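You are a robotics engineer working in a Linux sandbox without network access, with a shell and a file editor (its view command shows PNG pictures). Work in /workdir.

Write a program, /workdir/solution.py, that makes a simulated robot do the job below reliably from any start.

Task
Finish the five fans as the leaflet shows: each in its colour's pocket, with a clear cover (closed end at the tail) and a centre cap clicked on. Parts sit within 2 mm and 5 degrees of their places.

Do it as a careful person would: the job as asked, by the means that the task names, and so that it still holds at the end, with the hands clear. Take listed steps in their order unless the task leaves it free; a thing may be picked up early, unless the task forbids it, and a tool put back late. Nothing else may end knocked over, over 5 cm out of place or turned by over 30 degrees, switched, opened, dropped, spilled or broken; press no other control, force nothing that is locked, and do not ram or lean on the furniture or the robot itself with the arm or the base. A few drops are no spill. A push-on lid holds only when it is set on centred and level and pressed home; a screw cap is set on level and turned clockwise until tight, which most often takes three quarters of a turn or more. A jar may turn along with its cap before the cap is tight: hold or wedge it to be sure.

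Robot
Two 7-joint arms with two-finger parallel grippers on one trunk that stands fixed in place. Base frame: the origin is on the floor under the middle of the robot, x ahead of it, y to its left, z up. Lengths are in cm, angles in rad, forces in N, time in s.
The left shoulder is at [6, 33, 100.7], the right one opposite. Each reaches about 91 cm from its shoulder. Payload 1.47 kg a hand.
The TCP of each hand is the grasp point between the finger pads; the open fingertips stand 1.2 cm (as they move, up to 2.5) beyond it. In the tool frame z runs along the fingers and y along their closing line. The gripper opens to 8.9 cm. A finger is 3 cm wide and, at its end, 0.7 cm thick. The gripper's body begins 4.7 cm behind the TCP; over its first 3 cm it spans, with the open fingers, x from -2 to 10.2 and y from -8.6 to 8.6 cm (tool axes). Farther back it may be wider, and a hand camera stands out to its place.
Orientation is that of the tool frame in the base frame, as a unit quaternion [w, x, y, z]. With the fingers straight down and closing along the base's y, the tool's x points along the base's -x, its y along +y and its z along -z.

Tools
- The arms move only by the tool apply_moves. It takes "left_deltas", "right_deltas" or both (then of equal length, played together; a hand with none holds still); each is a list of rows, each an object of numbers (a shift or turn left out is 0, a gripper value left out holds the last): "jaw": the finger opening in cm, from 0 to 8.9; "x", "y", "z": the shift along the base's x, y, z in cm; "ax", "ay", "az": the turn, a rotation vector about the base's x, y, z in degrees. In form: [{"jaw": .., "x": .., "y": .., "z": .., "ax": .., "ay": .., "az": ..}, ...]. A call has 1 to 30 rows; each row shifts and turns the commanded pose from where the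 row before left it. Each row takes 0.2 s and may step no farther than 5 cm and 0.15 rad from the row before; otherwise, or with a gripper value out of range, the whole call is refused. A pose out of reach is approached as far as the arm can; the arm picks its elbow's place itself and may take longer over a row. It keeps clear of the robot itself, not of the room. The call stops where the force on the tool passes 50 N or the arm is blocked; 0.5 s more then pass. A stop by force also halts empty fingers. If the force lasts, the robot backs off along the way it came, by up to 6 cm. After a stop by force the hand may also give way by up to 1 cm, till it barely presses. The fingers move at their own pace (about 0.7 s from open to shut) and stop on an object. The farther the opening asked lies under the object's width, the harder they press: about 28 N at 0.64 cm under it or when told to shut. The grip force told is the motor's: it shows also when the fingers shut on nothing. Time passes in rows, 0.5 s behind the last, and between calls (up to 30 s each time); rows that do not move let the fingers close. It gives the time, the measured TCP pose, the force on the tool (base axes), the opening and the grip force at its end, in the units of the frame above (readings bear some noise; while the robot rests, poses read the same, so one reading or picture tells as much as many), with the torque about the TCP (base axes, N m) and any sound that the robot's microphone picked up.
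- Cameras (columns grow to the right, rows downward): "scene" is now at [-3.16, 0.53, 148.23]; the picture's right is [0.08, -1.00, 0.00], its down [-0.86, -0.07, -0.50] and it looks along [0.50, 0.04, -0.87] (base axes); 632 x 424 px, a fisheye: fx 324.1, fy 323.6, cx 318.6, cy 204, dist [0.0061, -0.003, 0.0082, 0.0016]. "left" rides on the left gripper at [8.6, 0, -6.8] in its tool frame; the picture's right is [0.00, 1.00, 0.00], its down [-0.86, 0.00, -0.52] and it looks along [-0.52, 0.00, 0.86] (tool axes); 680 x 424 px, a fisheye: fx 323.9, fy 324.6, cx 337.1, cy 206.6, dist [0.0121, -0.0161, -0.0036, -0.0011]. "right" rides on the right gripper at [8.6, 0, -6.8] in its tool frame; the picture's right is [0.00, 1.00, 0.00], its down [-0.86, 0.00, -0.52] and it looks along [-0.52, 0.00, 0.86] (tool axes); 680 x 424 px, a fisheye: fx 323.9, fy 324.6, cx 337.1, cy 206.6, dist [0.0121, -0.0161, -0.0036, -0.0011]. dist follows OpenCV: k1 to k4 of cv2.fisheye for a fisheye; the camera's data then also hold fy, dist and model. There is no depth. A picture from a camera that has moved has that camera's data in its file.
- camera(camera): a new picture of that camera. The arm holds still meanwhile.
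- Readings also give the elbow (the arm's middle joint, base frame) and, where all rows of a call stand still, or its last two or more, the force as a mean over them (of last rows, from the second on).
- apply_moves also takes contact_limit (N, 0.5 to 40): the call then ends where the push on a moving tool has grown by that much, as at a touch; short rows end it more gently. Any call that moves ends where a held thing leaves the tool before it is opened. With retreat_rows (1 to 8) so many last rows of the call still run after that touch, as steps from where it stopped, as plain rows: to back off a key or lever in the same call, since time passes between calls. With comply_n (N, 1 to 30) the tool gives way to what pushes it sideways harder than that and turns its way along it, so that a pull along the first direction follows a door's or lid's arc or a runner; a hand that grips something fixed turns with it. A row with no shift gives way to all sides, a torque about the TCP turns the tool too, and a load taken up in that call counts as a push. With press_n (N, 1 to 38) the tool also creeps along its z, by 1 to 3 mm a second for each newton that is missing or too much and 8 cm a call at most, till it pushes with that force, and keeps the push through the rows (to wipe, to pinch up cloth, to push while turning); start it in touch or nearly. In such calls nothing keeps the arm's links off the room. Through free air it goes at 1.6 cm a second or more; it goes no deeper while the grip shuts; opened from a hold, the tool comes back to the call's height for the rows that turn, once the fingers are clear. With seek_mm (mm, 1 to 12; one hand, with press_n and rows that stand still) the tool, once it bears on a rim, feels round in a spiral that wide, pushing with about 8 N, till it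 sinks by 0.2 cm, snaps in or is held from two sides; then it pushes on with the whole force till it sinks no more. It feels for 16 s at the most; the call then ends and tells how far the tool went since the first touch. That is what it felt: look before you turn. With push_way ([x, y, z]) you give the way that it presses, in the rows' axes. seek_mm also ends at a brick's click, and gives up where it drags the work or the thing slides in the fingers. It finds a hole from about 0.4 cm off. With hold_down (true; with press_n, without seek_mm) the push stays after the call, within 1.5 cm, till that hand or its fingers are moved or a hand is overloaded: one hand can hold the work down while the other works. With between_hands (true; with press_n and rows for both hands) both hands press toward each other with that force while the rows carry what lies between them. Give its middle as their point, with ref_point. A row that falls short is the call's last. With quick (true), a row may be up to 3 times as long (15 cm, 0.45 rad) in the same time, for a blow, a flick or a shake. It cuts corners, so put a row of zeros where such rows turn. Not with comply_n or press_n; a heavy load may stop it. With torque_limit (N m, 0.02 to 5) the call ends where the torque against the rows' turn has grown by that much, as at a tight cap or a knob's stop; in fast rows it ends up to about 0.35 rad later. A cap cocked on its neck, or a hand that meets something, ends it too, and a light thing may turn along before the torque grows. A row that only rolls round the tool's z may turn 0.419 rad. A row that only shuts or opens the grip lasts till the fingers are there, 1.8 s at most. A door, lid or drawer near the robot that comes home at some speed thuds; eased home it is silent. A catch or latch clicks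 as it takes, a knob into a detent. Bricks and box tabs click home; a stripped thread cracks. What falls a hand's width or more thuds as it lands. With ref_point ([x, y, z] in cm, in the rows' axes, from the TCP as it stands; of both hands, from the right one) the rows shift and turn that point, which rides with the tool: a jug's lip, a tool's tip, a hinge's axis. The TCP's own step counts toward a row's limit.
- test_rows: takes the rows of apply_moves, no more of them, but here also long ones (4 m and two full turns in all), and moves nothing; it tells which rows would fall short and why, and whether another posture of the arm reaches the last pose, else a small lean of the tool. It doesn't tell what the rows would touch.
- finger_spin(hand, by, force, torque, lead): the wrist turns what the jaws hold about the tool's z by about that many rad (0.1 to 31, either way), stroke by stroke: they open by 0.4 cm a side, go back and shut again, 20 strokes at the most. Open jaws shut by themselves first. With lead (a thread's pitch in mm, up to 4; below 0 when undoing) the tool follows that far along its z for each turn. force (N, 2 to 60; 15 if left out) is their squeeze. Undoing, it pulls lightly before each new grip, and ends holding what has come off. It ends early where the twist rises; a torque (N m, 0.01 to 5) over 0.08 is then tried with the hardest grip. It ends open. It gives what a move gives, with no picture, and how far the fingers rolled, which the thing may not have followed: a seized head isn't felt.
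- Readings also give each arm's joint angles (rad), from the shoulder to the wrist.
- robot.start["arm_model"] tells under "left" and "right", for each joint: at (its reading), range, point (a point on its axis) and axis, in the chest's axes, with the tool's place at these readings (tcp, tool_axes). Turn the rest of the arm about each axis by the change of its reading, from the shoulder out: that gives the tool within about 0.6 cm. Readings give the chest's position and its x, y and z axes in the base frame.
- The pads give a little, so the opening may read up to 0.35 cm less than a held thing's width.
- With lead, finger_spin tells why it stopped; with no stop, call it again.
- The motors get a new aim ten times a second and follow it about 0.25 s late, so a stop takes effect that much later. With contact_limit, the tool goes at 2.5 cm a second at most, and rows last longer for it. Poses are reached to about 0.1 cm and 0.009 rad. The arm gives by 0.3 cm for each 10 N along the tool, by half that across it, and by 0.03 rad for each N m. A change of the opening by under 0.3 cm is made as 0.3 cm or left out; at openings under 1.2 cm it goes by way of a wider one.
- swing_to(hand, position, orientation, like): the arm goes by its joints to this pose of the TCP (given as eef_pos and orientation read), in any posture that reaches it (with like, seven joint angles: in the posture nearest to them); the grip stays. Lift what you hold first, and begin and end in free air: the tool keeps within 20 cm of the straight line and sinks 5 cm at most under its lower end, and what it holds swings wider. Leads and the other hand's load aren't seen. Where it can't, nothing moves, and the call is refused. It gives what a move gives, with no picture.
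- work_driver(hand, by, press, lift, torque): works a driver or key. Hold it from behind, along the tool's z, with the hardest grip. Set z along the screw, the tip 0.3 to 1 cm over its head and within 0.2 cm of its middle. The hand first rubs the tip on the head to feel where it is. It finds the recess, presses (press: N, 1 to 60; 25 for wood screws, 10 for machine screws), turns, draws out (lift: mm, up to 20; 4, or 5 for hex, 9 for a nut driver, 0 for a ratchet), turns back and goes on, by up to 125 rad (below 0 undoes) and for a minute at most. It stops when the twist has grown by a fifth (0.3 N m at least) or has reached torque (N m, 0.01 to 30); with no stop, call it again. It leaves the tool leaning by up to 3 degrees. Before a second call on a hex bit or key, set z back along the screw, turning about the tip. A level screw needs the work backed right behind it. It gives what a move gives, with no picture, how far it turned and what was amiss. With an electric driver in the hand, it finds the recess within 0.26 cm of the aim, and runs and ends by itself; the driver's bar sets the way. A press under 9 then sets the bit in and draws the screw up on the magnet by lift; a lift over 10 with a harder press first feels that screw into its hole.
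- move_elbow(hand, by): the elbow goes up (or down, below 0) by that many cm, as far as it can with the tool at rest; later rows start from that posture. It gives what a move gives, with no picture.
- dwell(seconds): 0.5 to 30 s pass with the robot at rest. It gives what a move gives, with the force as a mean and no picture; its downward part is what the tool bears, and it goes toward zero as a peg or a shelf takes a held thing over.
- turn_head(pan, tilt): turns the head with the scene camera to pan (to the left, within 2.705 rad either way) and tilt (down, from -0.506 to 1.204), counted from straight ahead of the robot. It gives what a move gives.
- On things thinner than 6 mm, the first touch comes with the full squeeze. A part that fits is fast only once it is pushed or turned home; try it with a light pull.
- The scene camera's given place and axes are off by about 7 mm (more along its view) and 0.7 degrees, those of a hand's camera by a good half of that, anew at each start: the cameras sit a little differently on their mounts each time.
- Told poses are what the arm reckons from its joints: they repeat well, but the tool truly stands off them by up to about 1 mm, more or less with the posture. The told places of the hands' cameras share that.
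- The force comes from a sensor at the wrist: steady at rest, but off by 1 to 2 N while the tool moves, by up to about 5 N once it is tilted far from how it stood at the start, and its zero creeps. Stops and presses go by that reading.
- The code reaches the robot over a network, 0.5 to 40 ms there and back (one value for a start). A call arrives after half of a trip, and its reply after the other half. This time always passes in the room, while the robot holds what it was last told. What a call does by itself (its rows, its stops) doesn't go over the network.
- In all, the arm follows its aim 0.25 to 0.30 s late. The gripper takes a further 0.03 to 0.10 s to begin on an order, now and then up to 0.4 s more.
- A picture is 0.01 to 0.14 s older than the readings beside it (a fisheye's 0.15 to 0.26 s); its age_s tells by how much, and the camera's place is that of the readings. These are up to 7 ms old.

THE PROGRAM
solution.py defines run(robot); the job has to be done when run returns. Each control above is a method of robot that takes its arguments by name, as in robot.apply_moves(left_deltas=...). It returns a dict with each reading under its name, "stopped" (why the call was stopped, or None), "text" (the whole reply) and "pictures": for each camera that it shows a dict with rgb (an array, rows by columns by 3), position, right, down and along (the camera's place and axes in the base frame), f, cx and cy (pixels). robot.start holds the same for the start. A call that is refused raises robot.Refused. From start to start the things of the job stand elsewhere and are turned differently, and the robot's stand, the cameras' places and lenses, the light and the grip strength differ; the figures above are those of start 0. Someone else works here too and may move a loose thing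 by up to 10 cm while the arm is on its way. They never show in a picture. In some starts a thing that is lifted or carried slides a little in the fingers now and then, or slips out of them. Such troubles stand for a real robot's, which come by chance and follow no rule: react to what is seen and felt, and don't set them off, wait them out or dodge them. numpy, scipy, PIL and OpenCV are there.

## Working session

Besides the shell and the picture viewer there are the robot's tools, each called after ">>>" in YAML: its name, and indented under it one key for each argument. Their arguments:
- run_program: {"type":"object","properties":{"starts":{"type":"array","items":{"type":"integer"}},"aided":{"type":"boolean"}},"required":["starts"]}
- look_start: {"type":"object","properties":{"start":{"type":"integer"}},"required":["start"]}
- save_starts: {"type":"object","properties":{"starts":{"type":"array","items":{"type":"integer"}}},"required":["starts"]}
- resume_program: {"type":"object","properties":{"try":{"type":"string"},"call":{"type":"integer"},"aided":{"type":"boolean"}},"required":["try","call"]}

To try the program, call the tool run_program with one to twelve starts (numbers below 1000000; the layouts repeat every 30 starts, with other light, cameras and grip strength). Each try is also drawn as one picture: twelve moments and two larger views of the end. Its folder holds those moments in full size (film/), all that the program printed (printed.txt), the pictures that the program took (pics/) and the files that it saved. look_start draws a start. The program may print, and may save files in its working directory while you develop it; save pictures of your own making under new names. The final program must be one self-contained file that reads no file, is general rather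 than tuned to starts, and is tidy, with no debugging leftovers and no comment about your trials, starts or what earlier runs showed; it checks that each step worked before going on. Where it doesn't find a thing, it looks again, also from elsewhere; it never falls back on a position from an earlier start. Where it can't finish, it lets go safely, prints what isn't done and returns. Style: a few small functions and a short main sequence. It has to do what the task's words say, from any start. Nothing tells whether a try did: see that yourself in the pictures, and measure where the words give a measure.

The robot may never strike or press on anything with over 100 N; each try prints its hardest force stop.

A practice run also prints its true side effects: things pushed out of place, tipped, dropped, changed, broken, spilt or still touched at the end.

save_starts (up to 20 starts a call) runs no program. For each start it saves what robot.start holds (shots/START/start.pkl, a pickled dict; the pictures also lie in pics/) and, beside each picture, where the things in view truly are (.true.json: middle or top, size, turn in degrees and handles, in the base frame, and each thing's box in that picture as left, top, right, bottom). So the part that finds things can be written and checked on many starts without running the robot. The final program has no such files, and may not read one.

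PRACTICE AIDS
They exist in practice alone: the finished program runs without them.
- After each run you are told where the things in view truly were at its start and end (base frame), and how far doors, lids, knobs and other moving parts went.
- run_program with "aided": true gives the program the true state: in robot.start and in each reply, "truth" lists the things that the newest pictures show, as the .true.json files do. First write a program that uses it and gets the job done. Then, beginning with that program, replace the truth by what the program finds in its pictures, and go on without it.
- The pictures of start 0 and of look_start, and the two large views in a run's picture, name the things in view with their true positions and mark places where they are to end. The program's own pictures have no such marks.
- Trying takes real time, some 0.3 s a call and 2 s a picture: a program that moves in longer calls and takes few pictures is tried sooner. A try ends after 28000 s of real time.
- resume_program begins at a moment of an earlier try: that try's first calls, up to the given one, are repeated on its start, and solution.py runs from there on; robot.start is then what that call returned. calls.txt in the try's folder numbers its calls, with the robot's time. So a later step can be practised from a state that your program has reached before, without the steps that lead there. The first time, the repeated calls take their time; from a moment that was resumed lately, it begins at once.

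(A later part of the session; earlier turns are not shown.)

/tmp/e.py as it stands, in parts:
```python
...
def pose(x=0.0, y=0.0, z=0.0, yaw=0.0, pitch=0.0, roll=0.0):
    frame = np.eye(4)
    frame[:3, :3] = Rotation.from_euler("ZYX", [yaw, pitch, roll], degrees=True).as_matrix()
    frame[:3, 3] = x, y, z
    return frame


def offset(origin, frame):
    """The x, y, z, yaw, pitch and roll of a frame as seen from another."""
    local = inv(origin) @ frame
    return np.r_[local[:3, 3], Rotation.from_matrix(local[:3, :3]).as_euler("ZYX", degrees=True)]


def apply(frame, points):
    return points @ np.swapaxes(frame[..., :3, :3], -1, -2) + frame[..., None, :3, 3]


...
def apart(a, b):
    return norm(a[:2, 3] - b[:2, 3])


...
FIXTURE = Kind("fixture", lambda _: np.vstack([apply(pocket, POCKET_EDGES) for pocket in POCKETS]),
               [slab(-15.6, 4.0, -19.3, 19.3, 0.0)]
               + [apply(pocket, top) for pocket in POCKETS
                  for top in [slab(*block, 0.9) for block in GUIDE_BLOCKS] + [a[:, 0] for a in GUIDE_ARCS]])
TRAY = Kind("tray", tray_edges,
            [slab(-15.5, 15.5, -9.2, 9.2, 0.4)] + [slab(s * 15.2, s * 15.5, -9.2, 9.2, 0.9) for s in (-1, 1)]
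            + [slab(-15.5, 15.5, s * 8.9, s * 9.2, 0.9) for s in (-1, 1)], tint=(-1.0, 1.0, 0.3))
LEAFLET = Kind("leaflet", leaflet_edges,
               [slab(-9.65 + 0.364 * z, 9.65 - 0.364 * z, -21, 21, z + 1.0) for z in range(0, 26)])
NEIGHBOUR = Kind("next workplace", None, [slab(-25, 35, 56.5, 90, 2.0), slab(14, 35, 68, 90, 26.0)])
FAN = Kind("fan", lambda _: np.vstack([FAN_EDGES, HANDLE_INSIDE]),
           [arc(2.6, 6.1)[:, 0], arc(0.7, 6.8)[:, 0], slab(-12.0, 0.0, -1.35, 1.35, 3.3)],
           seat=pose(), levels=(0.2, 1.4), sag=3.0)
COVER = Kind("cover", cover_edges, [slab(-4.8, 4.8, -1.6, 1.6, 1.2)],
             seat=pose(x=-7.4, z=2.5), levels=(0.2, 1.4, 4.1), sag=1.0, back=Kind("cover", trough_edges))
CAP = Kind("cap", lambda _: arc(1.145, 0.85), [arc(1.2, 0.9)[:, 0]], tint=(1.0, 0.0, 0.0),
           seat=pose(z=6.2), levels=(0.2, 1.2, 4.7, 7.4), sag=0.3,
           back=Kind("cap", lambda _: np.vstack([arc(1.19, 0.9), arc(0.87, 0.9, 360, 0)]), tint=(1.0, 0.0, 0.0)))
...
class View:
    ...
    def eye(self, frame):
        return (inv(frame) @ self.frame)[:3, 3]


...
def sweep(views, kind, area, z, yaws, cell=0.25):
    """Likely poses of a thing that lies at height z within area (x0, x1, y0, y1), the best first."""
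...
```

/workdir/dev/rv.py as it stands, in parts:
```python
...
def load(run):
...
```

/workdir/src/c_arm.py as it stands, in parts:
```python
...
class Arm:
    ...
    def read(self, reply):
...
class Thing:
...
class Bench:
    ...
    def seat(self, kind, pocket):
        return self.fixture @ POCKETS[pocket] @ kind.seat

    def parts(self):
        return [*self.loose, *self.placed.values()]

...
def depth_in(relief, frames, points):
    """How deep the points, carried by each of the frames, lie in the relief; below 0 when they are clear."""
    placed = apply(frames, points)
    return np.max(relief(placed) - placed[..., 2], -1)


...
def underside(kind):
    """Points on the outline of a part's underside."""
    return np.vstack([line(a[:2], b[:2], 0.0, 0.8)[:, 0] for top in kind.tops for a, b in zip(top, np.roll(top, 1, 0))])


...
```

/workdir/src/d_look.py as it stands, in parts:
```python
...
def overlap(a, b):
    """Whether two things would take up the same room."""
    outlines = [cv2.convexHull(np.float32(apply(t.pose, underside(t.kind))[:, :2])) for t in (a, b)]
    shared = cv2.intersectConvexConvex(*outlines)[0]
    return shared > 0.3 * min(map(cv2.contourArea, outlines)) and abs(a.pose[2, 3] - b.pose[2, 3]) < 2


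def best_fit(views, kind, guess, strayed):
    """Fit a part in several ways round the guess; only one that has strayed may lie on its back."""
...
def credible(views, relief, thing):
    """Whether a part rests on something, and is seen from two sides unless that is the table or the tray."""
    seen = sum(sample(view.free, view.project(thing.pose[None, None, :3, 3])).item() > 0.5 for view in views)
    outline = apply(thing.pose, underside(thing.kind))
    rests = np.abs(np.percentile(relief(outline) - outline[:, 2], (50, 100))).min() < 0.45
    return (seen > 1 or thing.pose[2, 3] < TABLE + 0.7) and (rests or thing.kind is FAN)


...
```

```bash
cd /workdir && cat > dev/t12.py <<'EOF'
exec(open('dev/rv.py').read())
# replay groups of six views between two calls; list candidates that pass the threshold and are not true things
import re
run,c0,c1,kname=sys.argv[1],int(sys.argv[2]),int(sys.argv[3]),sys.argv[4]
V,F=load(run)
txt=open(f'runs/{run}/notes.txt').read()
def vec(tag): return eval(re.search(tag+r' (\[.*?\])',txt).group(1))
fx=eval(re.findall(r'calibrated \d+ \[.*?\] (\[.*?\])',txt)[-1])
class B(Bench):
    def __init__(s):
        s.fixture=pose(*fx); s.loose=[]; s.placed={}
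        s.furniture=[Thing(FIXTURE,s.fixture),Thing(NEIGHBOUR,s.fixture),Thing(LEAFLET,pose(*vec('leaflet'))),Thing(TRAY,pose(*vec('tray')))]
b=B(); K={'fan':FAN,'cover':COVER,'cap':CAP}
for c,k,p in re.findall(r'\[(\d+) \d+\] PLACED (\w+) (\d)',txt):
    if int(c)<=c0: b.placed[K[k],int(p)]=Thing(K[k],b.seat(K[k],int(p)))
calls=[c for c in V.calls if c0<c<=c1]; print(calls,len(b.placed))
relief=b.relief(0.0); kind=K[kname]
for i in range(0,len(calls)-5,6):
    vs=[V[c] for c in calls[i:i+6]]
    for v in vs: v.frame=v.fix@v.frame
    m=np.mean([apply(v.frame,np.array([[0,0,30.]]))[0,:2] for v in vs],0); area=[m[0]-35,m[0]+35,m[1]-20,m[1]+20]
    print('group',m.round())
    for level in kind.levels:
      n=0
      for g in sweep(vs,kind,area,74+level,{COVER: np.arange(0, 180, 6), CAP: [0]}[kind]):
        if n>12 or any(overlap(Thing(kind,g),t) for t in b.parts()): continue
        n+=1
        t,match=best_fit(vs,kind,g,True)
        if match>0.72 and not any(overlap(t,o) for o in b.parts()):
            tr=min([apart(T,t.pose) for v in vs for k,T,_ in map(_tpose,v.truth) if k is kind]+[99])
            if tr>1: print('  ',level,kind.name,t.upturned,offset(np.eye(4),t.pose),round(match,2),credible(vs,relief,t),'old',round(depth_in(relief,t.pose,underside(kind)),2))
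EOF
grep -n "PLACED" runs/027_start78/notes.txt | tr '\n' ' '; echo; c=$(grep "PLACED fan" runs/027_start78/notes.txt | tail -1 | sed 's/^\[\([0-9]*\).*/\1/'); timeout 570 python3 dev/t12.py 027_start78 $c $((c+62)) cover
```

```text
36:[109 146] PLACED fan 3 47:[130 172] PLACED fan 1 75:[203 292] PLACED fan 4 87:[228 325] PLACED fan 0 99:[252 354] PLACED fan 2 119:[413 569] PLACED cover 0 142:[583 804] PLACED cover 1 173:[765 1051] PLACED cover 2 191:[801 1098] PLACED cover 3 222:[873 1186] PLACED cover 4 233:[897 1213] PLACED cap 0 246:[925 1254] PLACED cap 1 259:[956 1295] PLACED cap 2 270:[979 1321] PLACED cap 3 281:[1003 1351] PLACED cap 4 
[257, 260, 263, 266, 269, 272, 276, 279, 282, 286, 289, 292, 297, 300, 303, 307, 310, 313] 5
group [62. 26.]
group [42. 10.]
   4.1 cover False [77.03 10.05 78.19 -8.95  5.26 -1.35] 0.89 False old 8.28
group [49. 39.]
```

>>> run_program:
  starts: [79,80,81,83,85,87,88,89,90,91,93,103]
  aided: true

```text
start 79: the program ran to its end; ended at 912 s after 669 calls; force stops 0; side effects: none; picture: runs/028_start79/film.png
truly, at the start (base frame, cm): unfinished fan middle [83.1, 35.7, 77.4], turned -82.0 degrees; unfinished fan middle [54.6, 26.0, 77.4], turned -74.0 degrees; unfinished fan middle [75.4, 27.0, 77.4], turned 92.0 degrees; unfinished fan middle [52.6, 35.2, 77.4], turned -88.0 degrees; unfinished fan middle [73.3, 47.3, 77.4], turned -83.0 degrees; handle cover middle [54.3, -28.1, 75.0], turned 3.0 degrees; centre cap middle [59.0, -48.2, 74.4], turned 67.0 degrees; handle cover middle [60.3, -28.1, 75.0], turned -2.0 degrees; centre cap middle [60.3, -36.2, 74.8], turned -90.0 degrees; handle cover middle [66.3, -28.1, 75.0], turned 1.0 degrees; centre cap middle [64.3, -41.5,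 74.4], turned -117.0 degrees; handle cover middle [72.3, -28.1, 75.0], turned -4.0 degrees; centre cap middle [74.4, -47.2, 74.4], turned -69.0 degrees; handle cover middle [91.8, -28.1, 74.6], turned -14.0 degrees; centre cap middle [78.6, -40.7, 74.4], turned -1.0 degrees
truly, at the end (base frame, cm): unfinished fan middle [63.6, 17.0, 78.4], turned -90.0 degrees; unfinished fan middle [63.6, 9.5, 78.4], turned -90.0 degrees; unfinished fan middle [63.7, 2.0, 78.4], turned -90.0 degrees; unfinished fan middle [63.7, -5.5, 78.4], turned -90.0 degrees; unfinished fan middle [63.7, -13.0, 78.4], turned -90.0 degrees; handle cover middle [60.9, 17.0, 78.1], turned -90.0 degrees; handle cover middle [60.8, 9.5, 78.1], turned -90.0 degrees; handle cover middle [60.9, 2.0, 78.1], turned -90.0 degrees; handle cover middle [60.9, -5.5, 78.1], turned -90.0 degrees; centre cap middle [68.4, -5.4, 81.7], turned -67.0 degrees; handle cover middle [60.9, -13.0, 78.1], turned -89.0 degrees; centre cap middle [68.4, -13.0, 81.7], turned 94.0 degrees; guard badge middle [61.3, 66.0, 74.5], turned -90.0 degrees; rechargeable cell middle [56.4, 76.5, 75.8], turned 180.0 degrees; cell rest middle [58.8, 76.5, 74.9], turned -90.0 degrees
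Setback: the fan is not where it should be.
Setback: the cover is not where it should be.

start 80: the program ran to its end; ended at 865 s after 617 calls; force stops 0; side effects: none; picture: runs/028_start80/film.png
truly, at the start (base frame, cm): unfinished fan middle [78.7, 46.2, 77.4], turned -94.0 degrees; unfinished fan middle [51.3, 37.1, 77.4], turned -90.0 degrees; unfinished fan middle [76.6, 37.1, 77.4], turned -92.0 degrees; unfinished fan middle [55.4, 44.2, 77.4], turned -93.0 degrees; unfinished fan middle [69.9, 56.4, 77.4], turned -100.0 degrees; handle cover middle [54.3, -18.1, 75.0], turned 3.0 degrees; centre cap middle [38.9, -26.9, 74.4], turned 53.0 degrees; handle cover middle [60.3, -18.1, 75.0], turned -2.0 degrees; centre cap middle [55.9, -27.1, 74.8], turned -145.0 degrees; handle cover middle [66.3, -18.1, 75.0], turned 1.0 degrees; centre cap middle [54.9, -36.8, 74.4], turned -127.0 degrees; handle cover middle [72.3, -18.1, 75.0], turned -4.0 degrees; centre cap middle [66.7, -35.8, 74.4], turned 52.0 degrees; handle cover middle [78.3, -18.1, 75.0], turned 2.0 degrees; centre cap middle [85.6, -31.3, 74.4], turned 170.0 degrees; flat parts tray middle [66.3, -20.2, 74.4], turned -90.0 degrees
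truly, at the end (base frame, cm): unfinished fan middle [63.7, 27.0, 78.4], turned -90.0 degrees; unfinished fan middle [63.7, 19.5, 78.4], turned -89.0 degrees; unfinished fan middle [63.7, 12.0, 78.4], turned -90.0 degrees; unfinished fan middle [63.7, 4.5, 78.4], turned -89.0 degrees; unfinished fan middle [63.7, -3.0, 78.4], turned -90.0 degrees; handle cover middle [60.9, 27.0, 78.1], turned -90.0 degrees; centre cap middle [68.4, 27.0, 81.7], turned 54.0 degrees; handle cover middle [60.9, 19.5, 78.1], turned -89.0 degrees; centre cap middle [68.4, 12.0, 81.7], turned -100.0 degrees; handle cover middle [60.9, 12.0, 78.1], turned -90.0 degrees; centre cap middle [68.4, 19.6, 81.7], turned -83.0 degrees; handle cover middle [60.9, 4.5, 78.1], turned -89.0 degrees; centre cap middle [68.4, 4.6, 81.7], turned 76.0 degrees; handle cover middle [60.9, -3.0, 78.1], turned -90.0 degrees; centre cap middle [68.4, -3.0, 81.7], turned -165.0 degrees; push button middle [54.8, 76.0, 74.4], turned -90.0 degrees
Setback: the part slipped out of the fingers.
Setback: the part slipped out of the fingers.

start 81: the program ran to its end; ended at 801 s after 562 calls; force stops 0; side effects: none; picture: runs/028_start81/film.png
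truly, at the start (base frame, cm): unfinished fan middle [79.8, 40.4, 77.4], turned -91.0 degrees; unfinished fan middle [54.8, 32.3, 77.4], turned -88.0 degrees; unfinished fan middle [74.2, 33.0, 77.4], turned -93.0 degrees; unfinished fan middle [46.1, 42.8, 77.4], turned -85.0 degrees; unfinished fan middle [72.6, 52.8, 77.4], turned -88.0 degrees; handle cover middle [49.3, -23.1, 75.0], turned 3.0 degrees; centre cap middle [37.3, -18.7, 74.4], turned 32.0 degrees; handle cover middle [55.3, -23.1, 75.0], turned -2.0 degrees; centre cap middle [55.4, -38.2, 74.4], turned -84.0 degrees; handle cover middle [61.3, -23.1, 75.0], turned 1.0 degrees; centre cap middle [62.6, -40.7, 74.4], turned -153.0 degrees; handle cover middle [67.3, -23.1, 75.0], turned -4.0 degrees; centre cap middle [67.3, -31.2, 74.8], turned -90.0 degrees; handle cover middle [73.3, -23.1, 75.0], turned 2.0 degrees; centre cap middle [76.9, -38.4, 74.4], turned 41.0 degrees; flat parts tray middle [61.3, -25.2, 74.4], turned -90.0 degrees
truly, at the end (base frame, cm): unfinished fan middle [58.7, 22.0, 78.4], turned -90.0 degrees; unfinished fan middle [58.6, 14.5, 78.4], turned -90.0 degrees; unfinished fan middle [58.7, 7.0, 78.4], turned -90.0 degrees; unfinished fan middle [58.6, -0.5, 78.4], turned -89.0 degrees; unfinished fan middle [58.7, -8.0, 78.4], turned -90.0 degrees; handle cover middle [55.9, 22.0, 78.1], turned -90.0 degrees; centre cap middle [63.4, 22.0, 81.7], turned 32.0 degrees; handle cover middle [55.9, 14.5, 78.1], turned -90.0 degrees; handle cover middle [55.9, 7.0, 78.1], turned -90.0 degrees; centre cap middle [63.4, 7.0, 81.7], turned -153.0 degrees; handle cover middle [55.9, -0.5, 78.1], turned -89.0 degrees; centre cap middle [63.3, -0.4, 81.7], turned -53.0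 degrees; handle cover middle [55.9, -8.0, 78.1], turned -90.0 degrees; centre cap middle [63.4, -7.9, 81.7], turned 44.0 degrees; push button middle [49.8, 71.0, 74.4], turned -90.0 degrees; guard badge middle [56.3, 71.0, 74.5], turned -90.0 degrees

start 83: the program ran to its end; ended at 768 s after 566 calls; force stops 0; side effects: none; picture: runs/028_start83/film.png
truly, at the start (base frame, cm): unfinished fan middle [71.5, 47.8, 77.4], turned -64.0 degrees; unfinished fan middle [52.8, 37.8, 77.4], turned -88.0 degrees; unfinished fan middle [76.6, 37.7, 77.4], turned -92.0 degrees; unfinished fan middle [53.1, 49.5, 77.4], turned -75.0 degrees; unfinished fan middle [66.5, 60.0, 77.4], turned -82.0 degrees; handle cover middle [49.3, -18.1, 75.0], turned 3.0 degrees; centre cap middle [40.0, -27.8, 74.4], turned -88.0 degrees; handle cover middle [55.3, -18.1, 75.0], turned -2.0 degrees; centre cap middle [57.2, -35.5, 74.4], turned -160.0 degrees; handle cover middle [61.3, -18.1, 75.0], turned 1.0 degrees; centre cap middle [63.5, -36.1, 74.4], turned -161.0 degrees; handle cover middle [67.3, -18.1, 75.0], turned -4.0 degrees; centre cap middle [71.6, -34.2, 74.4], turned 113.0 degrees; handle cover middle [86.4, -16.5, 74.6], turned -69.0 degrees; centre cap middle [87.8, -25.2, 74.4], turned -41.0 degrees; flat parts tray middle [61.3, -20.2, 74.4], turned -90.0 degrees
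truly, at the end (base frame, cm): unfinished fan middle [58.7, 27.0, 78.4], turned -90.0 degrees; unfinished fan middle [58.7, 19.5, 78.4], turned -89.0 degrees; unfinished fan middle [58.6, 12.0, 78.4], turned -89.0 degrees; unfinished fan middle [58.7, 4.5, 78.4], turned -90.0 degrees; unfinished fan middle [58.7, -3.0, 78.4], turned -89.0 degrees; handle cover middle [55.9, 27.0, 78.1], turned -90.0 degrees; centre cap middle [63.4, 27.0, 81.7], turned -73.0 degrees; handle cover middle [55.9, 19.5, 78.1], turned -89.0 degrees; handle cover middle [55.9, 12.0, 78.1], turned -89.0 degrees; handle cover middle [55.9, 4.5, 78.1], turned -90.0 degrees; centre cap middle [63.4, 4.5, 81.7], turned 114.0 degrees; handle cover middle [55.9, -3.0, 78.1], turned -89.0 degrees; centre cap middle [63.4, -2.9, 81.7], turned -20.0 degrees; push button middle [49.8, 76.0, 74.4], turned -90.0 degrees; guard badge middle [56.3, 76.0, 74.5], turned -90.0 degrees
Setback: the fan is not where it should be.

start 85: the program ran to its end; ended at 865 s after 607 calls; force stops 0; side effects: none; picture: runs/028_start85/film.png
truly, at the start (base frame, cm): unfinished fan middle [85.4, 46.5, 77.4], turned -85.0 degrees; unfinished fan middle [56.4, 38.0, 77.4], turned -103.0 degrees; unfinished fan middle [79.1, 38.3, 77.4], turned -88.0 degrees; unfinished fan middle [65.6, 49.3, 77.4], turned 91.0 degrees; unfinished fan middle [78.3, 60.9, 77.4], turned -113.0 degrees; handle cover middle [54.3, -18.1, 75.0], turned 3.0 degrees; centre cap middle [34.9, -22.0, 74.4], turned -111.0 degrees; handle cover middle [60.3, -18.1, 75.0], turned -2.0 degrees; centre cap middle [52.5, -34.5, 74.4], turned -64.0 degrees; handle cover middle [66.3, -18.1, 75.0], turned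 1.0 degrees; centre cap middle [58.9, -31.4, 74.4], turned -26.0 degrees; handle cover middle [72.3, -18.1, 75.0], turned -4.0 degrees; centre cap middle [67.6, -33.5, 74.4], turned -158.0 degrees; handle cover middle [78.3, -18.1, 75.0], turned 2.0 degrees; centre cap middle [74.6, -38.6, 74.4], turned -79.0 degrees; flat parts tray middle [66.3, -20.2, 74.4], turned -90.0 degrees
truly, at the end (base frame, cm): unfinished fan middle [63.7, 27.0, 78.4], turned -91.0 degrees; unfinished fan middle [63.7, 19.5, 78.4], turned -90.0 degrees; unfinished fan middle [63.7, 12.0, 78.4], turned -90.0 degrees; unfinished fan middle [63.5, 4.5, 78.4], turned -90.0 degrees; unfinished fan middle [63.6, -3.0, 78.4], turned -90.0 degrees; handle cover middle [60.9, 27.0, 78.1], turned -91.0 degrees; centre cap middle [68.4, 26.9, 81.7], turned -111.0 degrees; handle cover middle [60.9, 19.5, 78.1], turned -90.0 degrees; centre cap middle [68.4, 19.5, 81.7], turned -19.0 degrees; handle cover middle [60.9, 12.0, 78.1], turned -90.0 degrees; handle cover middle [60.8, 4.5, 78.1], turned -90.0 degrees; handle cover middle [60.8, -3.0, 78.1], turned -90.0 degrees; centre cap middle [68.3, -3.0, 81.7], turned -81.0 degrees; guard badge middle [61.3, 76.0, 74.5], turned -90.0 degrees
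Setback: the part slipped out of the fingers.

start 87: the program ran to its end; ended at 900 s after 559 calls; force stops 0; side effects: none; picture: runs/028_start87/film.png
truly, at the start (base frame, cm): unfinished fan middle [64.8, 37.0, 77.4], turned 104.0 degrees; unfinished fan middle [44.8, 27.8, 77.4], turned -87.0 degrees; unfinished fan middle [71.6, 27.1, 77.4], turned -92.0 degrees; unfinished fan middle [48.8, 44.6, 77.4], turned -144.0 degrees; unfinished fan middle [66.3, 48.6, 77.4], turned 92.0 degrees; handle cover middle [40.6, -30.5, 74.6], turned -78.0 degrees; centre cap middle [39.4, -38.9, 74.4], turned -12.0 degrees; handle cover middle [55.3, -28.1, 75.0], turned -2.0 degrees; centre cap middle [50.7, -42.5, 74.4], turned -161.0 degrees; handle cover middle [61.3, -28.1, 75.0], turned 1.0 degrees; centre cap middle [62.8, -37.7, 74.8], turned -12.0 degrees; handle cover middle [67.3, -28.1, 75.0], turned -4.0 degrees; centre cap middle [67.9, -43.6, 74.4], turned 92.0 degrees; handle cover middle [73.3, -28.1, 75.0], turned 2.0 degrees; centre cap middle [71.7, -37.0, 74.8], turned 162.0 degrees; flat parts tray middle [61.3, -30.2, 74.4], turned -90.0 degrees
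truly, at the end (base frame, cm): unfinished fan middle [58.7, 17.0, 78.4], turned -90.0 degrees; unfinished fan middle [58.7, 9.5, 78.4], turned -90.0 degrees; unfinished fan middle [58.6, 2.0, 78.4], turned -90.0 degrees; unfinished fan middle [58.6, -5.5, 78.4], turned -90.0 degrees; unfinished fan middle [58.6, -13.0, 78.4], turned -90.0 degrees; handle cover middle [55.9, 17.0, 78.1], turned -90.0 degrees; centre cap middle [39.4, -38.9, 74.4], turned -12.0 degrees; handle cover middle [55.8, 2.0, 78.1], turned -90.0 degrees; centre cap middle [50.7, -42.5, 74.4], turned -161.0 degrees; handle cover middle [55.8, -13.0, 78.1], turned -90.0 degrees; centre cap middle [62.8, -37.7, 74.8], turned -12.0 degrees; handle cover middle [67.3, -28.1, 75.0], turned -4.0 degrees; centre cap middle [67.9, -43.6, 74.4], turned 92.0 degrees; handle cover middle [73.3, -28.1, 75.0], turned 2.0 degrees; centre cap middle [71.7, -37.0, 74.8], turned 162.0 degrees; guard badge middle [56.3, 66.0, 74.5], turned -90.0 degrees
Setback: no hand can fetch the cover at [ 67. -28.].
Setback: no hand can fetch the cover at [ 73. -28.].
Setback: no hand can fetch the cover at [ 67. -28.].
Setback: no hand can fetch the cover at [ 73. -28.].
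Setback: no hand can fetch the cover at [ 67. -28.].
Setback: no hand can fetch the cover at [ 73. -28.].
Setback: no hand can fetch the cover at [ 67. -28.].
Setback: no hand can fetch the cover at [ 73. -28.].
Setback: no hand can fetch the cover at [ 67. -28.].
Setback: no hand can fetch the cover at [ 73. -28.].
Setback: no hand can fetch the cover at [ 67. -28.].
Setback: no hand can fetch the cover at [ 73. -28.].
Not finished: 0 fans, 2 covers, 5 caps are not in place.

start 88: the program ran to its end; ended at 810 s after 603 calls; force stops 0; side effects: none; picture: runs/028_start88/film.png
truly, at the start (base frame, cm): unfinished fan middle [84.0, 33.7, 77.4], turned -70.0 degrees; unfinished fan middle [50.9, 27.0, 77.4], turned -100.0 degrees; unfinished fan middle [75.4, 18.8, 77.4], turned 13.0 degrees; unfinished fan middle [56.8, 36.5, 77.4], turned -90.0 degrees; unfinished fan middle [65.1, 46.8, 77.4], turned 67.0 degrees; handle cover middle [33.6, -11.4, 74.6], turned 179.0 degrees; centre cap middle [35.6, -27.9, 74.4], turned 177.0 degrees; handle cover middle [56.4, -27.2, 75.0], turned -16.0 degrees; centre cap middle [54.9, -36.0, 74.8], turned -98.0 degrees; handle cover middle [66.3, -28.1, 75.0], turned 1.0 degrees; centre cap middle [63.0, -37.9, 74.8], turned 177.0 degrees; handle cover middle [72.3, -28.1, 75.0], turned -4.0 degrees; centre cap middle [72.3, -36.2, 74.8], turned -90.0 degrees; handle cover middle [78.3, -28.1, 75.0], turned 2.0 degrees; centre cap middle [88.6, -31.2, 74.4], turned 66.0 degrees; flat parts tray middle [66.3, -30.2, 74.4], turned -90.0 degrees
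truly, at the end (base frame, cm): unfinished fan middle [63.7, 17.0, 78.4], turned -91.0 degrees; unfinished fan middle [63.6, 9.5, 78.4], turned -90.0 degrees; unfinished fan middle [63.7, 2.0, 78.4], turned -90.0 degrees; unfinished fan middle [63.7, -5.5, 78.4], turned -90.0 degrees; unfinished fan middle [63.7, -13.0, 78.4], turned -90.0 degrees; handle cover middle [60.9, 17.0, 78.1], turned -91.0 degrees; centre cap middle [68.4, 16.9, 81.7], turned 173.0 degrees; handle cover middle [60.9, 9.5, 78.1], turned -90.0 degrees; centre cap middle [68.3, 9.5, 81.7], turned -49.0 degrees; handle cover middle [60.9, 2.0, 78.1], turned -90.0 degrees; handle cover middle [60.9, -5.5, 78.1], turned -90.0 degrees; centre cap middle [68.4, -5.5, 81.7], turned -55.0 degrees; handle cover middle [60.9, -13.0, 78.1], turned -90.0 degrees; centre cap middle [68.4, -12.9, 81.7], turned 81.0 degrees; push button middle [54.8, 66.0, 74.4], turned -90.0 degrees; guard badge middle [61.3, 66.0, 74.5], turned -90.0 degrees
Setback: the part slipped out of the fingers.

start 89: the program ran to its end; ended at 732 s after 544 calls; force stops 0; side effects: none; picture: runs/028_start89/film.png
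truly, at the start (base frame, cm): unfinished fan middle [71.6, 35.2, 77.4], turned -87.0 degrees; unfinished fan middle [53.3, 27.1, 77.4], turned -89.0 degrees; unfinished fan middle [71.6, 27.1, 77.4], turned -92.0 degrees; unfinished fan middle [49.5, 38.9, 77.4], turned -100.0 degrees; unfinished fan middle [69.3, 48.6, 77.4], turned -103.0 degrees; handle cover middle [32.4, -27.0, 74.6], turned -94.0 degrees; centre cap middle [42.2, -42.2, 74.4], turned 29.0 degrees; handle cover middle [51.3, -27.0, 75.0], turned 164.0 degrees; centre cap middle [60.6, -48.3, 74.4], turned 16.0 degrees; handle cover middle [61.3, -28.1, 75.0], turned 1.0 degrees; centre cap middle [61.3, -36.2, 74.8], turned -90.0 degrees; handle cover middle [67.3, -28.1, 75.0], turned -4.0 degrees; centre cap middle [55.4, -45.0, 74.4], turned 135.0 degrees; handle cover middle [73.3, -28.1, 75.0], turned 2.0 degrees; centre cap middle [87.7, -34.8, 74.4], turned 106.0 degrees; flat parts tray middle [61.3, -30.2, 74.4], turned -90.0 degrees
truly, at the end (base frame, cm): unfinished fan middle [58.7, 17.0, 78.4], turned -90.0 degrees; unfinished fan middle [58.7, 9.5, 78.4], turned -90.0 degrees; unfinished fan middle [58.7, 2.0, 78.4], turned -90.0 degrees; unfinished fan middle [58.6, -5.5, 78.4], turned -90.0 degrees; unfinished fan middle [58.6, -13.0, 78.4], turned -90.0 degrees; handle cover middle [55.9, 17.0, 78.1], turned -90.0 degrees; handle cover middle [55.9, 9.5, 78.1], turned -90.0 degrees; centre cap middle [63.4, 2.1, 81.7], turned 16.0 degrees; handle cover middle [55.9, 2.0, 78.1], turned -90.0 degrees; centre cap middle [63.3, -5.6, 81.7], turned -50.0 degrees; handle cover middle [55.9, -5.5, 78.1], turned -90.0 degrees; handle cover middle [55.8, -13.0, 78.1], turned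 -90.0 degrees; centre cap middle [63.3, -13.0, 81.7], turned 126.0 degrees; guard badge middle [56.3, 66.0, 74.5], turned -90.0 degrees; rechargeable cell middle [51.4, 76.5, 75.8], turned 180.0 degrees; cell rest middle [53.8, 76.5, 74.9], turned -90.0 degrees

start 90: the program ran to its end; ended at 2900 s after 1728 calls; force stops 0; side effects: none; picture: runs/028_start90/film.png
truly, at the start (base frame, cm): unfinished fan middle [72.3, 42.5, 77.4], turned 78.0 degrees; unfinished fan middle [51.7, 32.7, 77.4], turned -90.0 degrees; unfinished fan middle [74.1, 33.6, 77.4], turned -90.0 degrees; unfinished fan middle [52.1, 43.6, 77.4], turned -81.0 degrees; unfinished fan middle [65.2, 54.7, 77.4], turned -79.0 degrees; handle cover middle [49.3, -23.1, 75.0], turned 3.0 degrees; centre cap middle [34.9, -29.6, 74.4], turned 51.0 degrees; handle cover middle [55.3, -23.1, 75.0], turned -2.0 degrees; centre cap middle [49.0, -41.1, 74.4], turned -68.0 degrees; handle cover middle [61.3, -23.1, 75.0], turned 1.0 degrees; centre cap middle [58.5, -40.3, 74.4], turned -146.0 degrees; handle cover middle [67.3, -23.1, 75.0], turned -4.0 degrees; centre cap middle [68.6, -38.3, 74.4], turned 66.0 degrees; handle cover middle [74.0, -24.2, 75.0], turned 169.0 degrees; centre cap middle [89.1, -30.0, 74.4], turned -25.0 degrees; flat parts tray middle [61.3, -25.2, 74.4], turned -90.0 degrees
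truly, at the end (base frame, cm): unfinished fan middle [58.7, 22.0, 78.4], turned -90.0 degrees; unfinished fan middle [58.7, 14.5, 78.4], turned -90.0 degrees; unfinished fan middle [58.6, 6.9, 78.4], turned -90.0 degrees; unfinished fan middle [58.6, -0.5, 78.4], turned -90.0 degrees; unfinished fan middle [50.6, -13.4, 76.6], turned 50.0 degrees; handle cover middle [49.3, -23.1, 75.0], turned 3.0 degrees; centre cap middle [34.9, -29.6, 74.4], turned 51.0 degrees; handle cover middle [55.3, -23.1, 75.0], turned -2.0 degrees; centre cap middle [49.0, -41.1, 74.4], turned -68.0 degrees; handle cover middle [61.3, -23.1, 75.0], turned 1.0 degrees; centre cap middle [58.5, -40.3, 74.4], turned -146.0 degrees; handle cover middle [67.3, -23.1, 75.0], turned -4.0 degrees; centre cap middle [68.6, -38.3, 74.4], turned 66.0 degrees; handle cover middle [74.0, -24.2, 75.0], turned 169.0 degrees; centre cap middle [89.1, -30.0, 74.4], turned -25.0 degrees; push button middle [49.8, 71.0, 74.4], turned -90.0 degrees
Setback: the part slipped out of the fingers.
Setback: no fan is to be seen.
Setback: no fan is to be seen.
Setback: no fan is to be seen.
Setback: no fan is to be seen.
Setback: no fan is to be seen.
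Setback: no fan is to be seen.
Setback: no fan is to be seen.
Setback: no fan is to be seen.
Setback: no fan is to be seen.
Setback: no fan is to be seen.
Setback: no fan is to be seen.
Setback: no fan is to be seen.
Not finished: 1 fans, 5 covers, 5 caps are not in place.

start 91: the program ran to its end; ended at 2965 s after 1738 calls; force stops 0; side effects: none; picture: runs/028_start91/film.png
truly, at the start (base frame, cm): unfinished fan middle [84.7, 42.5, 77.4], turned -7.0 degrees; unfinished fan middle [52.9, 36.9, 77.4], turned -99.0 degrees; unfinished fan middle [71.2, 40.6, 77.4], turned -101.0 degrees; unfinished fan middle [56.2, 50.2, 77.4], turned -96.0 degrees; unfinished fan middle [71.6, 58.8, 77.4], turned -89.0 degrees; handle cover middle [35.5, -11.3, 74.6], turned -138.0 degrees; centre cap middle [39.8, -23.3, 74.4], turned -34.0 degrees; handle cover middle [62.7, -19.3, 75.0], turned 0.0 degrees; centre cap middle [52.8, -35.8, 74.4], turned -135.0 degrees; handle cover middle [68.7, -19.1, 75.0], turned 3.0 degrees; centre cap middle [69.2, -31.6, 74.4], turned 20.0 degrees; handle cover middle [74.6, -18.9, 75.0], turned -2.0 degrees; centre cap middle [75.0, -26.9, 74.8], turned -88.0 degrees; handle cover middle [80.7, -18.6, 75.0], turned 4.0 degrees; centre cap middle [81.0, -26.7, 74.8], turned -88.0 degrees
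truly, at the end (base frame, cm): unfinished fan middle [64.4, 39.9, 76.1], turned 13.0 degrees; unfinished fan middle [58.7, 19.6, 78.4], turned -90.0 degrees; unfinished fan middle [59.8, 50.2, 76.1], turned -163.0 degrees; unfinished fan middle [58.7, 4.4, 78.4], turned -90.0 degrees; unfinished fan middle [58.6, -3.0, 78.4], turned -89.0 degrees; handle cover middle [35.5, -11.3, 74.6], turned -138.0 degrees; centre cap middle [39.8, -23.3, 74.4], turned -34.0 degrees; handle cover middle [62.7, -19.3, 75.0], turned 0.0 degrees; centre cap middle [52.8, -35.8, 74.4], turned -135.0 degrees; handle cover middle [68.7, -19.1, 75.0], turned 3.0 degrees; centre cap middle [69.2, -31.6, 74.4], turned 20.0 degrees; handle cover middle [74.6, -18.9, 75.0], turned -2.0 degrees; centre cap middle [75.0, -26.9, 74.8], turned -88.0 degrees; handle cover middle [80.7, -18.6, 75.0], turned 4.0 degrees; centre cap middle [81.0, -26.7, 74.8], turned -88.0 degrees; push button middle [49.8, 76.0, 74.4], turned -90.0 degrees
Setback: the part slipped out of the fingers.
Setback: the fan is not where it should be.
Setback: no fan is to be seen.
Setback: no fan is to be seen.
Setback: no fan is to be seen.
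Setback: no fan is to be seen.
Setback: no fan is to be seen.
Setback: no fan is to be seen.
Setback: no fan is to be seen.
Setback: no fan is to be seen.
Setback: no fan is to be seen.
Setback: no fan is to be seen.
Not finished: 2 fans, 5 covers, 5 caps are not in place.

start 93: the program ran to its end; ended at 955 s after 708 calls; force stops 0; side effects: none; picture: runs/028_start93/film.png
truly, at the start (base frame, cm): unfinished fan middle [83.0, 38.9, 77.4], turned 98.0 degrees; unfinished fan middle [57.3, 27.8, 77.4], turned -92.0 degrees; unfinished fan middle [77.9, 27.4, 77.4], turned -92.0 degrees; unfinished fan middle [65.7, 38.0, 77.4], turned -65.0 degrees; unfinished fan middle [56.6, 52.5, 77.4], turned 78.0 degrees; handle cover middle [54.3, -28.1, 75.0], turned 3.0 degrees; centre cap middle [54.3, -36.2, 74.8], turned -90.0 degrees; handle cover middle [60.3, -28.1, 75.0], turned -2.0 degrees; centre cap middle [52.4, -42.7, 74.4], turned -11.0 degrees; handle cover middle [66.3, -28.1, 75.0], turned 1.0 degrees; centre cap middle [74.2, -43.8, 74.4], turned -16.0 degrees; handle cover middle [72.3, -28.1, 75.0], turned -4.0 degrees; centre cap middle [73.9, -36.2, 74.8], turned 111.0 degrees; handle cover middle [87.0, -27.5, 74.6], turned -6.0 degrees; centre cap middle [84.9, -41.2, 74.4], turned -23.0 degrees; flat parts tray middle [66.3, -30.2, 74.4], turned -90.0 degrees
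truly, at the end (base frame, cm): unfinished fan middle [63.7, 17.0, 78.4], turned -90.0 degrees; unfinished fan middle [63.7, 9.5, 78.4], turned -90.0 degrees; unfinished fan middle [63.7, 2.0, 78.4], turned -90.0 degrees; unfinished fan middle [63.7, -5.5, 78.4], turned -90.0 degrees; unfinished fan middle [63.7, -13.0, 78.4], turned -90.0 degrees; handle cover middle [60.9, 17.0, 78.1], turned -90.0 degrees; centre cap middle [68.4, 9.5, 81.7], turned -18.0 degrees; handle cover middle [60.9, 9.5, 78.1], turned -90.0 degrees; centre cap middle [68.4, 17.0, 81.7], turned 8.0 degrees; handle cover middle [60.9, 2.0, 78.1], turned -90.0 degrees; centre cap middle [68.4, -5.4, 81.7], turned -21.0 degrees; handle cover middle [60.9, -5.5, 78.1], turned -90.0 degrees; centre cap middle [68.4, 2.1, 81.7], turned 171.0 degrees; handle cover middle [60.9, -13.0, 78.1], turned -90.0 degrees; centre cap middle [68.4, -13.0, 81.7], turned -4.0 degrees; push button middle [54.8, 66.0, 74.4], turned -90.0 degrees
Setback: the fingers did not close on the cover.
Setback: the part slipped out of the fingers.
Setback: the fingers did not close on the cap.
Setback: the part slipped out of the fingers.

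start 103: the program ran to its end; ended at 865 s after 612 calls; force stops 0; side effects: none; picture: runs/028_start103/film.png
truly, at the start (base frame, cm): unfinished fan middle [85.3, 36.9, 77.4], turned 102.0 degrees; unfinished fan middle [51.9, 22.3, 77.4], turned -86.0 degrees; unfinished fan middle [73.6, 26.5, 77.4], turned -82.0 degrees; unfinished fan middle [50.9, 33.6, 77.4], turned -101.0 degrees; unfinished fan middle [74.1, 46.4, 77.4], turned 99.0 degrees; handle cover middle [49.3, -33.1, 75.0], turned 3.0 degrees; centre cap middle [36.0, -41.2, 74.4], turned -7.0 degrees; handle cover middle [54.9, -31.9, 75.0], turned 177.0 degrees; centre cap middle [51.4, -45.6, 74.4], turned 89.0 degrees; handle cover middle [61.3, -33.1, 75.0], turned 1.0 degrees; centre cap middle [58.8, -52.6, 74.4], turned 30.0 degrees; handle cover middle [67.3, -33.1, 75.0], turned -4.0 degrees; centre cap middle [78.9, -45.2, 74.4], turned 45.0 degrees; handle cover middle [73.3, -33.1, 75.0], turned 2.0 degrees; centre cap middle [89.2, -27.3, 74.4], turned -20.0 degrees; flat parts tray middle [61.3, -35.2, 74.4], turned -90.0 degrees
truly, at the end (base frame, cm): unfinished fan middle [58.7, 12.0, 78.4], turned -89.0 degrees; unfinished fan middle [58.7, 4.5, 78.4], turned -90.0 degrees; unfinished fan middle [58.7, -3.0, 78.4], turned -90.0 degrees; unfinished fan middle [58.7, -10.5, 78.4], turned -90.0 degrees; unfinished fan middle [58.7, -18.0, 78.4], turned -90.0 degrees; handle cover middle [55.9, 12.0, 78.1], turned -89.0 degrees; centre cap middle [63.4, 12.1, 81.7], turned -6.0 degrees; handle cover middle [55.9, 4.5, 78.1], turned -90.0 degrees; centre cap middle [63.4, 4.5, 81.7], turned -150.0 degrees; handle cover middle [55.9, -3.0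, 78.1], turned -90.0 degrees; centre cap middle [63.4, -3.0, 81.7], turned 33.0 degrees; handle cover middle [55.9, -10.5, 78.1], turned -90.0 degrees; centre cap middle [63.4, -10.5, 81.7], turned 55.0 degrees; handle cover middle [55.9, -18.0, 78.1], turned -90.0 degrees; centre cap middle [63.4, -18.0, 81.7], turned -84.0 degrees; guard badge middle [56.3, 61.0, 74.5], turned -90.0 degrees
```

```bash
cd /workdir && for s in 90 91; do echo == $s; grep -n -B14 -A8 "slipped" runs/028_start$s/notes.txt | cut -c1-220; done; grep -n "ODD" runs/028_start9[01]/notes.txt | cut -c1-260 | head
```

```text
== 90
52-[139 187] down 0.00
53-[140 188] closed 2.69 0.03 0.04
54-[148 198] refit 0.83 fan [-0.03, -0.06, -0.01, -0.07, -0.17, -0.06] true [-0.01, 0.09, -0.1, -0.16] tilt 1
55-[148 198] refit 0.55 fixture [-0.08, 0.01, 0.05, 0.03, 0.01, 0.0] 
56-[150 206] fan at [0.05, -0.0, -0.03, 0.12, 0.16, -0.06]
57-[154 208] refit 0.86 fan [0.02, 0.03, -0.04, 0.19, 0.01, 0.33] true [0.1, 0.04, -0.01, -0.11]
58-[154 208] PLACED fan 0
59-[154 208] PLAN fan left [69.87, 55.56, 74.01, 11.05] -> [63.31, -8.08, 75.0, -0.11, 0.0] [-5.72, 0.0, 3.77, 0.0, -10.0, -0.0]
60-[159 213] refit 1.00 fan [-0.02, 0.01, -0.02, 0.08, 0.11, 0.0] true [-0.02, 0.04, 0.01, -0.13]
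61-[160 216] down -0.06
62-[162 217] refit 0.88 fan [0.01, -0.03, -0.02, 0.02, 0.06, 0.02] true [-0.03, 0.07, 0.03, -0.14]
63-[163 218] down -0.04
64-[164 219] closed 2.69 0.00 0.03
65-[172 232]    >> swing_to stopped (left hand): the held thing left the tool; the commanded pose is now the measured one []
66:[172 232] SETBACK the part slipped out of the fingers
67-[244 345] ODD [('d fan', [50.6, -13.4, 76.6], 50.0, 99)]
68-[244 345] found 0.99 cover [49.32, -23.03, 74.39, 92.95, -0.05, 0.02] true [-0.07, 0.03, 0.01, 0.05]
69-[244 345] found 0.90 cover [73.92, -24.32, 74.41, -101.06, 0.02, 0.03] true [-0.13, 0.05, -0.01, 0.06]
70-[244 345] found 1.00 cap [34.91, -29.5, 73.98, 0.08, 0.02, -0.01] true [-0.01, -0.1, -0.03]
71-[301 446] found 1.00 cover [73.92, -24.3, 74.36, -101.18, 0.1, 0.0] true [-0.12, 0.06, 0.04, 0.18]
72-[301 446] found 0.92 cover [49.28, -23.13, 74.32, -87.11, 0.03, 0.0] true [-0.03, 0.02, 0.08, -179.89]
73-[301 446] found 0.99 cap [34.92, -29.51, 73.97, 0.05, 0.03, -0.0] true [-0.02, -0.09, -0.02]
74-[301 446] PLAN fan left [78.83, 33.53, 74.03, 0.08] -> [63.34, 6.92, 75.0, -0.11, 0.0] [-5.72, 0.0, 3.77, 0.0, -10.0, -0.0]
== 91
44-[124 181] refit 0.88 fan [-0.14, -0.02, -0.01, 0.36, 1.4, 0.01] true [0.16, -0.0, 0.04, -0.36]
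45-[124 181] refit 0.61 fixture [0.0, -0.06, 0.02, 0.18, 0.01, 0.0] 
46-[126 188] fan at [-0.02, -0.02, 0.39, 0.2, -0.09, 0.11]
47-[127 194] fan at [-0.03, -0.04, -0.04, 0.2, 0.83, 0.12]
48-[131 196] refit 0.86 fan [0.04, -0.02, -0.09, 0.07, 0.35, 0.11] true [0.08, -0.07, 0.08, -0.24]
49-[131 196] PLACED fan 3
50-[131 196] PLAN fan left [75.86, 39.72, 74.05, -10.9] -> [63.26, 12.04, 75.0, -0.0, 0.0] [-5.72, 0.0, 3.77, 0.0, -10.0, -0.0]
51-[137 202] refit 0.97 fan [-0.05, -0.02, -0.07, 0.31, 0.01, -0.0] true [0.01, -0.0, 0.02, -0.41]
52-[138 206] down 0.01
53-[140 207] refit 0.72 fan [0.0, 0.01, -0.0, -0.06, -0.04, 0.01] true [0.01, -0.02, 0.03, -0.35]
54-[141 208] down -0.09
55-[142 209] closed 2.72 0.07 0.09
56-[145 212]    >> unlike [-0.21, -0.19, -0.02, 2.8, 0.17, 0.37, -0.57] [-0.22, 0.3, 0.05, 2.11, 0.07, 0.55, -0.42]
57-[145 212]    >> swing_to stopped (left hand): the held thing left the tool; the commanded pose is now the measured one []
58:[145 212] SETBACK the part slipped out of the fingers
59-[195 286] ODD [('d fan', [65.7, 46.5, 76.1], -163.0, 88)]
60-[195 286] found 0.95 fan [76.3, 58.85, 74.0, 0.81, -0.21, -0.0] true [0.0, 0.03, -0.0, 0.19]
61-[195 286] found 0.94 fan [85.31, 47.21, 74.04, 82.72, 0.03, 0.03] true [-0.05, 0.03, -0.04, 0.28]
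62-[195 286] hue [0.27, 0.36, 0.25, 0.26, 0.01]
63-[195 286] hue [0.01, 0.61, 0.45, 0.29, 0.27]
64-[214 317] found 1.00 cover [80.6, -18.54, 74.42, 94.2, -0.14, 0.01] true [-0.07, -0.1, -0.01, -0.2]
65-[214 317] found 0.98 cover [74.6, -18.76, 74.41, 88.13, -0.14, -0.02] true [-0.14, -0.01, -0.01, -0.13]
66-[214 317] found 1.00 cap [74.92, -26.87, 74.38, 0.08, 0.0, 0.01] true [0.08, -0.03, -0.03]
runs/028_start90/notes.txt:67:[244 345] ODD [('d fan', [50.6, -13.4, 76.6], 50.0, 99)]
runs/028_start91/notes.txt:59:[195 286] ODD [('d fan', [65.7, 46.5, 76.1], -163.0, 88)]
runs/028_start91/notes.txt:110:[495 806] ODD [('d fan', [64.4, 39.9, 76.1], 13.0, 88), ('d fan', [59.8, 50.2, 76.1], -163.0, 88)]
```

```bash
cd /workdir && grep -n "cover" runs/028_start87/notes.txt | grep -v "wall\|refit" | cut -c1-200 | head -40; cat dev/slips.py; python3 dev/slips.py 028 | cut -c1-250
```

```text
6:[61 76] found 1.00 cover [40.62, -30.48, 73.97, 12.13, 0.16, 0.0] true [-0.03, -0.02, 0.03, -0.13]
7:[61 76] found 1.00 cover [73.26, -28.18, 74.35, 91.82, 0.07, 0.0] true [0.08, -0.05, 0.05, 0.18]
8:[61 76] found 0.99 cover [61.27, -28.14, 74.35, 90.81, 0.0, -0.01] true [0.04, -0.03, 0.05, 0.19]
9:[61 76] found 0.97 cover [55.3, -28.23, 74.45, -92.26, 0.12, -0.02] true [-0.13, -0.01, -0.05, -179.74]
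10:[61 76] found 0.92 cover [67.24, -28.17, 74.34, 85.65, -0.0, 0.01] true [0.07, -0.06, 0.06, 0.35]
84:[216 310] ends cover [40.6, -30.53, 74.0, 11.66, 0.13, -0.02] true [0.0, 0.03, -0.0, 0.34]
85:[216 310] PLAN cover right [40.6, -30.53, 74.0, 11.66] -> [55.99, 16.88, 77.5, -0.24, 0.01] [-0.39, 0.0, 2.99, 0.0, -10.0, -0.0]
99:[248 353] PLACED cover 0
103:[257 364] ends cover [55.24, -28.25, 74.48, 87.63, -0.13, 0.01] true [0.15, -0.06, -0.08, 0.37]
104:[257 364] PLAN cover right [55.24, -28.25, 74.48, 87.63] -> [55.93, 1.88, 77.5, -0.24, 0.01] [-0.39, 0.0, 2.99, 0.0, -10.0, -0.0]
119:[288 409] PLACED cover 2
123:[296 416] ends cover [61.22, -28.18, 74.46, 90.65, -0.0, -0.02] true [0.07, -0.09, -0.06, 0.35]
124:[296 416] PLAN cover right [61.22, -28.18, 74.46, 90.65] -> [55.87, -13.12, 77.5, -0.24, 0.01] [-0.39, 0.0, 2.99, 0.0, -10.0, -0.0]
140:[327 461] PLACED cover 4
144:[335 469] ends cover [67.21, -28.18, 74.47, 85.69, -0.01, 0.01] true [0.08, -0.08, -0.07, 0.31]
145:[335 469] SETBACK no hand can fetch the cover at [ 67. -28.]
146:[346 494] found 1.00 cover [67.22, -28.2, 74.37, 85.78, 0.04, 0.02] true [0.11, -0.07, 0.03, 0.22]
147:[346 494] found 0.97 cover [73.21, -28.22, 74.41, 91.75, -0.02, -0.0] true [0.12, -0.1, -0.01, 0.25]
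149:[355 507] side 0.91 cover [73.22, -28.29, 74.38, 91.68, 0.09, -0.0] true [0.19, -0.09, 0.02, 0.32]
153:[355 507] ends cover [73.22, -28.32, 74.37, 91.65, 0.01, -0.03] true [0.21, -0.08, 0.03, 0.35]
154:[355 507] SETBACK no hand can fetch the cover at [ 73. -28.]
155:[366 531] found 1.00 cover [67.23, -28.21, 74.34, 85.71, 0.02, -0.01] true [0.11, -0.06, 0.06, 0.29]
156:[366 531] found 0.97 cover [73.23, -28.23, 74.36, 91.87, -0.01, 0.01] true [0.12, -0.07, 0.04, 0.13]
158:[375 543] side 0.92 cover [67.18, -28.26, 74.38, 85.69, 0.08, -0.05] true [0.17, -0.11, 0.02, 0.31]
162:[375 543] ends cover [67.18, -28.29, 74.38, 85.72, -0.07, -0.09] true [0.2, -0.11, 0.02, 0.28]
163:[375 543] SETBACK no hand can fetch the cover at [ 67. -28.]
164:[386 568] found 1.00 cover [67.21, -28.22, 74.38, 85.68, 0.06, 0.01] true [0.12, -0.08, 0.03, 0.32]
165:[386 568] found 0.96 cover [73.22, -28.23, 74.39, 91.77, -0.03, -0.01] true [0.13, -0.08, 0.01, 0.23]
167:[395 582] side 0.88 cover [73.2, -28.27, 74.37, 91.67, 0.11, -0.02] true [0.17, -0.1, 0.03, 0.33]
171:[395 582] ends cover [73.21, -28.31, 74.36, 91.67, 0.03, -0.05] true [0.2, -0.1, 0.04, 0.33]
172:[395 582] SETBACK no hand can fetch the cover at [ 73. -28.]
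173:[406 606] found 0.98 cover [67.22, -28.24, 74.35, 85.83, 0.07, -0.01] true [0.14, -0.07, 0.05, 0.17]
174:[406 606] found 0.96 cover [73.22, -28.25, 74.37, 91.87, 0.05, 0.01] true [0.15, -0.08, 0.03, 0.13]
176:[415 618] side 0.90 cover [67.19, -28.26, 74.38, 85.65, 0.18, -0.04] true [0.17, -0.1, 0.02, 0.35]
180:[415 618] ends cover [67.19, -28.29, 74.38, 85.66, 0.05, -0.08] true [0.2, -0.1, 0.02, 0.34]
181:[415 618] SETBACK no hand can fetch the cover at [ 67. -28.]
182:[426 643] found 1.00 cover [67.21, -28.24, 74.36, 85.79, 0.04, 0.02] true [0.14, -0.08, 0.04, 0.21]
183:[426 643] found 0.96 cover [73.21, -28.25, 74.4, 91.76, -0.02, 0.0] true [0.15, -0.09, 0.0, 0.24]
185:[435 656] side 0.89 cover [73.19, -28.27, 74.38, 91.69, 0.11, -0.0] true [0.17, -0.11, 0.02, 0.31]
189:[435 656] ends cover [73.2, -28.29, 74.37, 91.73, 0.04, -0.02] true [0.18, -0.11, 0.03, 0.27]
import sys,re,glob
for f in sorted(sum([glob.glob(f'/workdir/runs/{a}*/notes.txt') for a in sys.argv[1:]],[])):
    L=open(f).read().split('\n'); closed=plan=None
    for i,l in enumerate(L):
        if ' PLAN ' in l: plan=l
        if ' closed ' in l: closed=l
        if 'SETBACK the part slipped' in l:
            c0,t0=map(int,re.match(r'\[(\d+) (\d+)',closed).groups()); c1,t1=map(int,re.match(r'\[(\d+) (\d+)',l).groups())
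            kind=plan.split()[3]; nxt=[]
            for m in L[i+1:]:
                if ' PLAN ' in m or 'SETBACK' in m: break
                if 'ODD' in m: nxt.append(m.split('] ',1)[1][:90])
                if 'found' in m and kind in m: nxt.append(' '.join(m.split()[3:8]))
            print(f.split('/')[-2],kind,'call',c1,'dt',t1-t0,'jaw',closed.split()[3],'from',re.search(r'\[[^\]]*\] ->',plan[12:]).group(0)[:16],'|',' ; '.join(nxt)[:200])
028_start80 fan call 114 dt 1 jaw 2.73 from [60.09, 44.0, 73 | 0.95 fan [59.71, 44.43, 74.01,
028_start80 cover call 361 dt 9 jaw 3.24 from [72.17, -18.08,  | 1.00 cover [45.64, -4.2, 73.96,
028_start85 cap call 561 dt 3 jaw 2.38 from [74.59, -38.69,  | 1.00 cap [66.91, -38.72, 74.02,
028_start88 fan call 90 dt 2 jaw 2.68 from [55.59, 26.24, 7 | 0.94 fan [54.81, 26.3, 74.01,
028_start90 fan call 172 dt 13 jaw 2.69 from [69.87, 55.56, 7 | ODD [('d fan', [50.6, -13.4, 76.6], 50.0, 99)]
028_start91 fan call 145 dt 3 jaw 2.72 from [75.86, 39.72, 7 | ODD [('d fan', [65.7, 46.5, 76.1], -163.0, 88)] ; 0.95 fan [76.3, 58.85, 74.0, ; 0.94 fan [85.31, 47.21, 74.04, ; 0.96 fan [85.34, 47.25, 74.04, ; 0.90 fan [76.31, 58.83, 74.01,
028_start93 cap call 504 dt 7 jaw 2.39 from [52.43, -42.7, 7 | 0.99 cap [53.46, 18.42, 75.02,
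028_start93 cap call 639 dt 7 jaw 2.36 from [74.14, -43.72,  | 0.98 cap [50.18, -9.12, 74.08,
```

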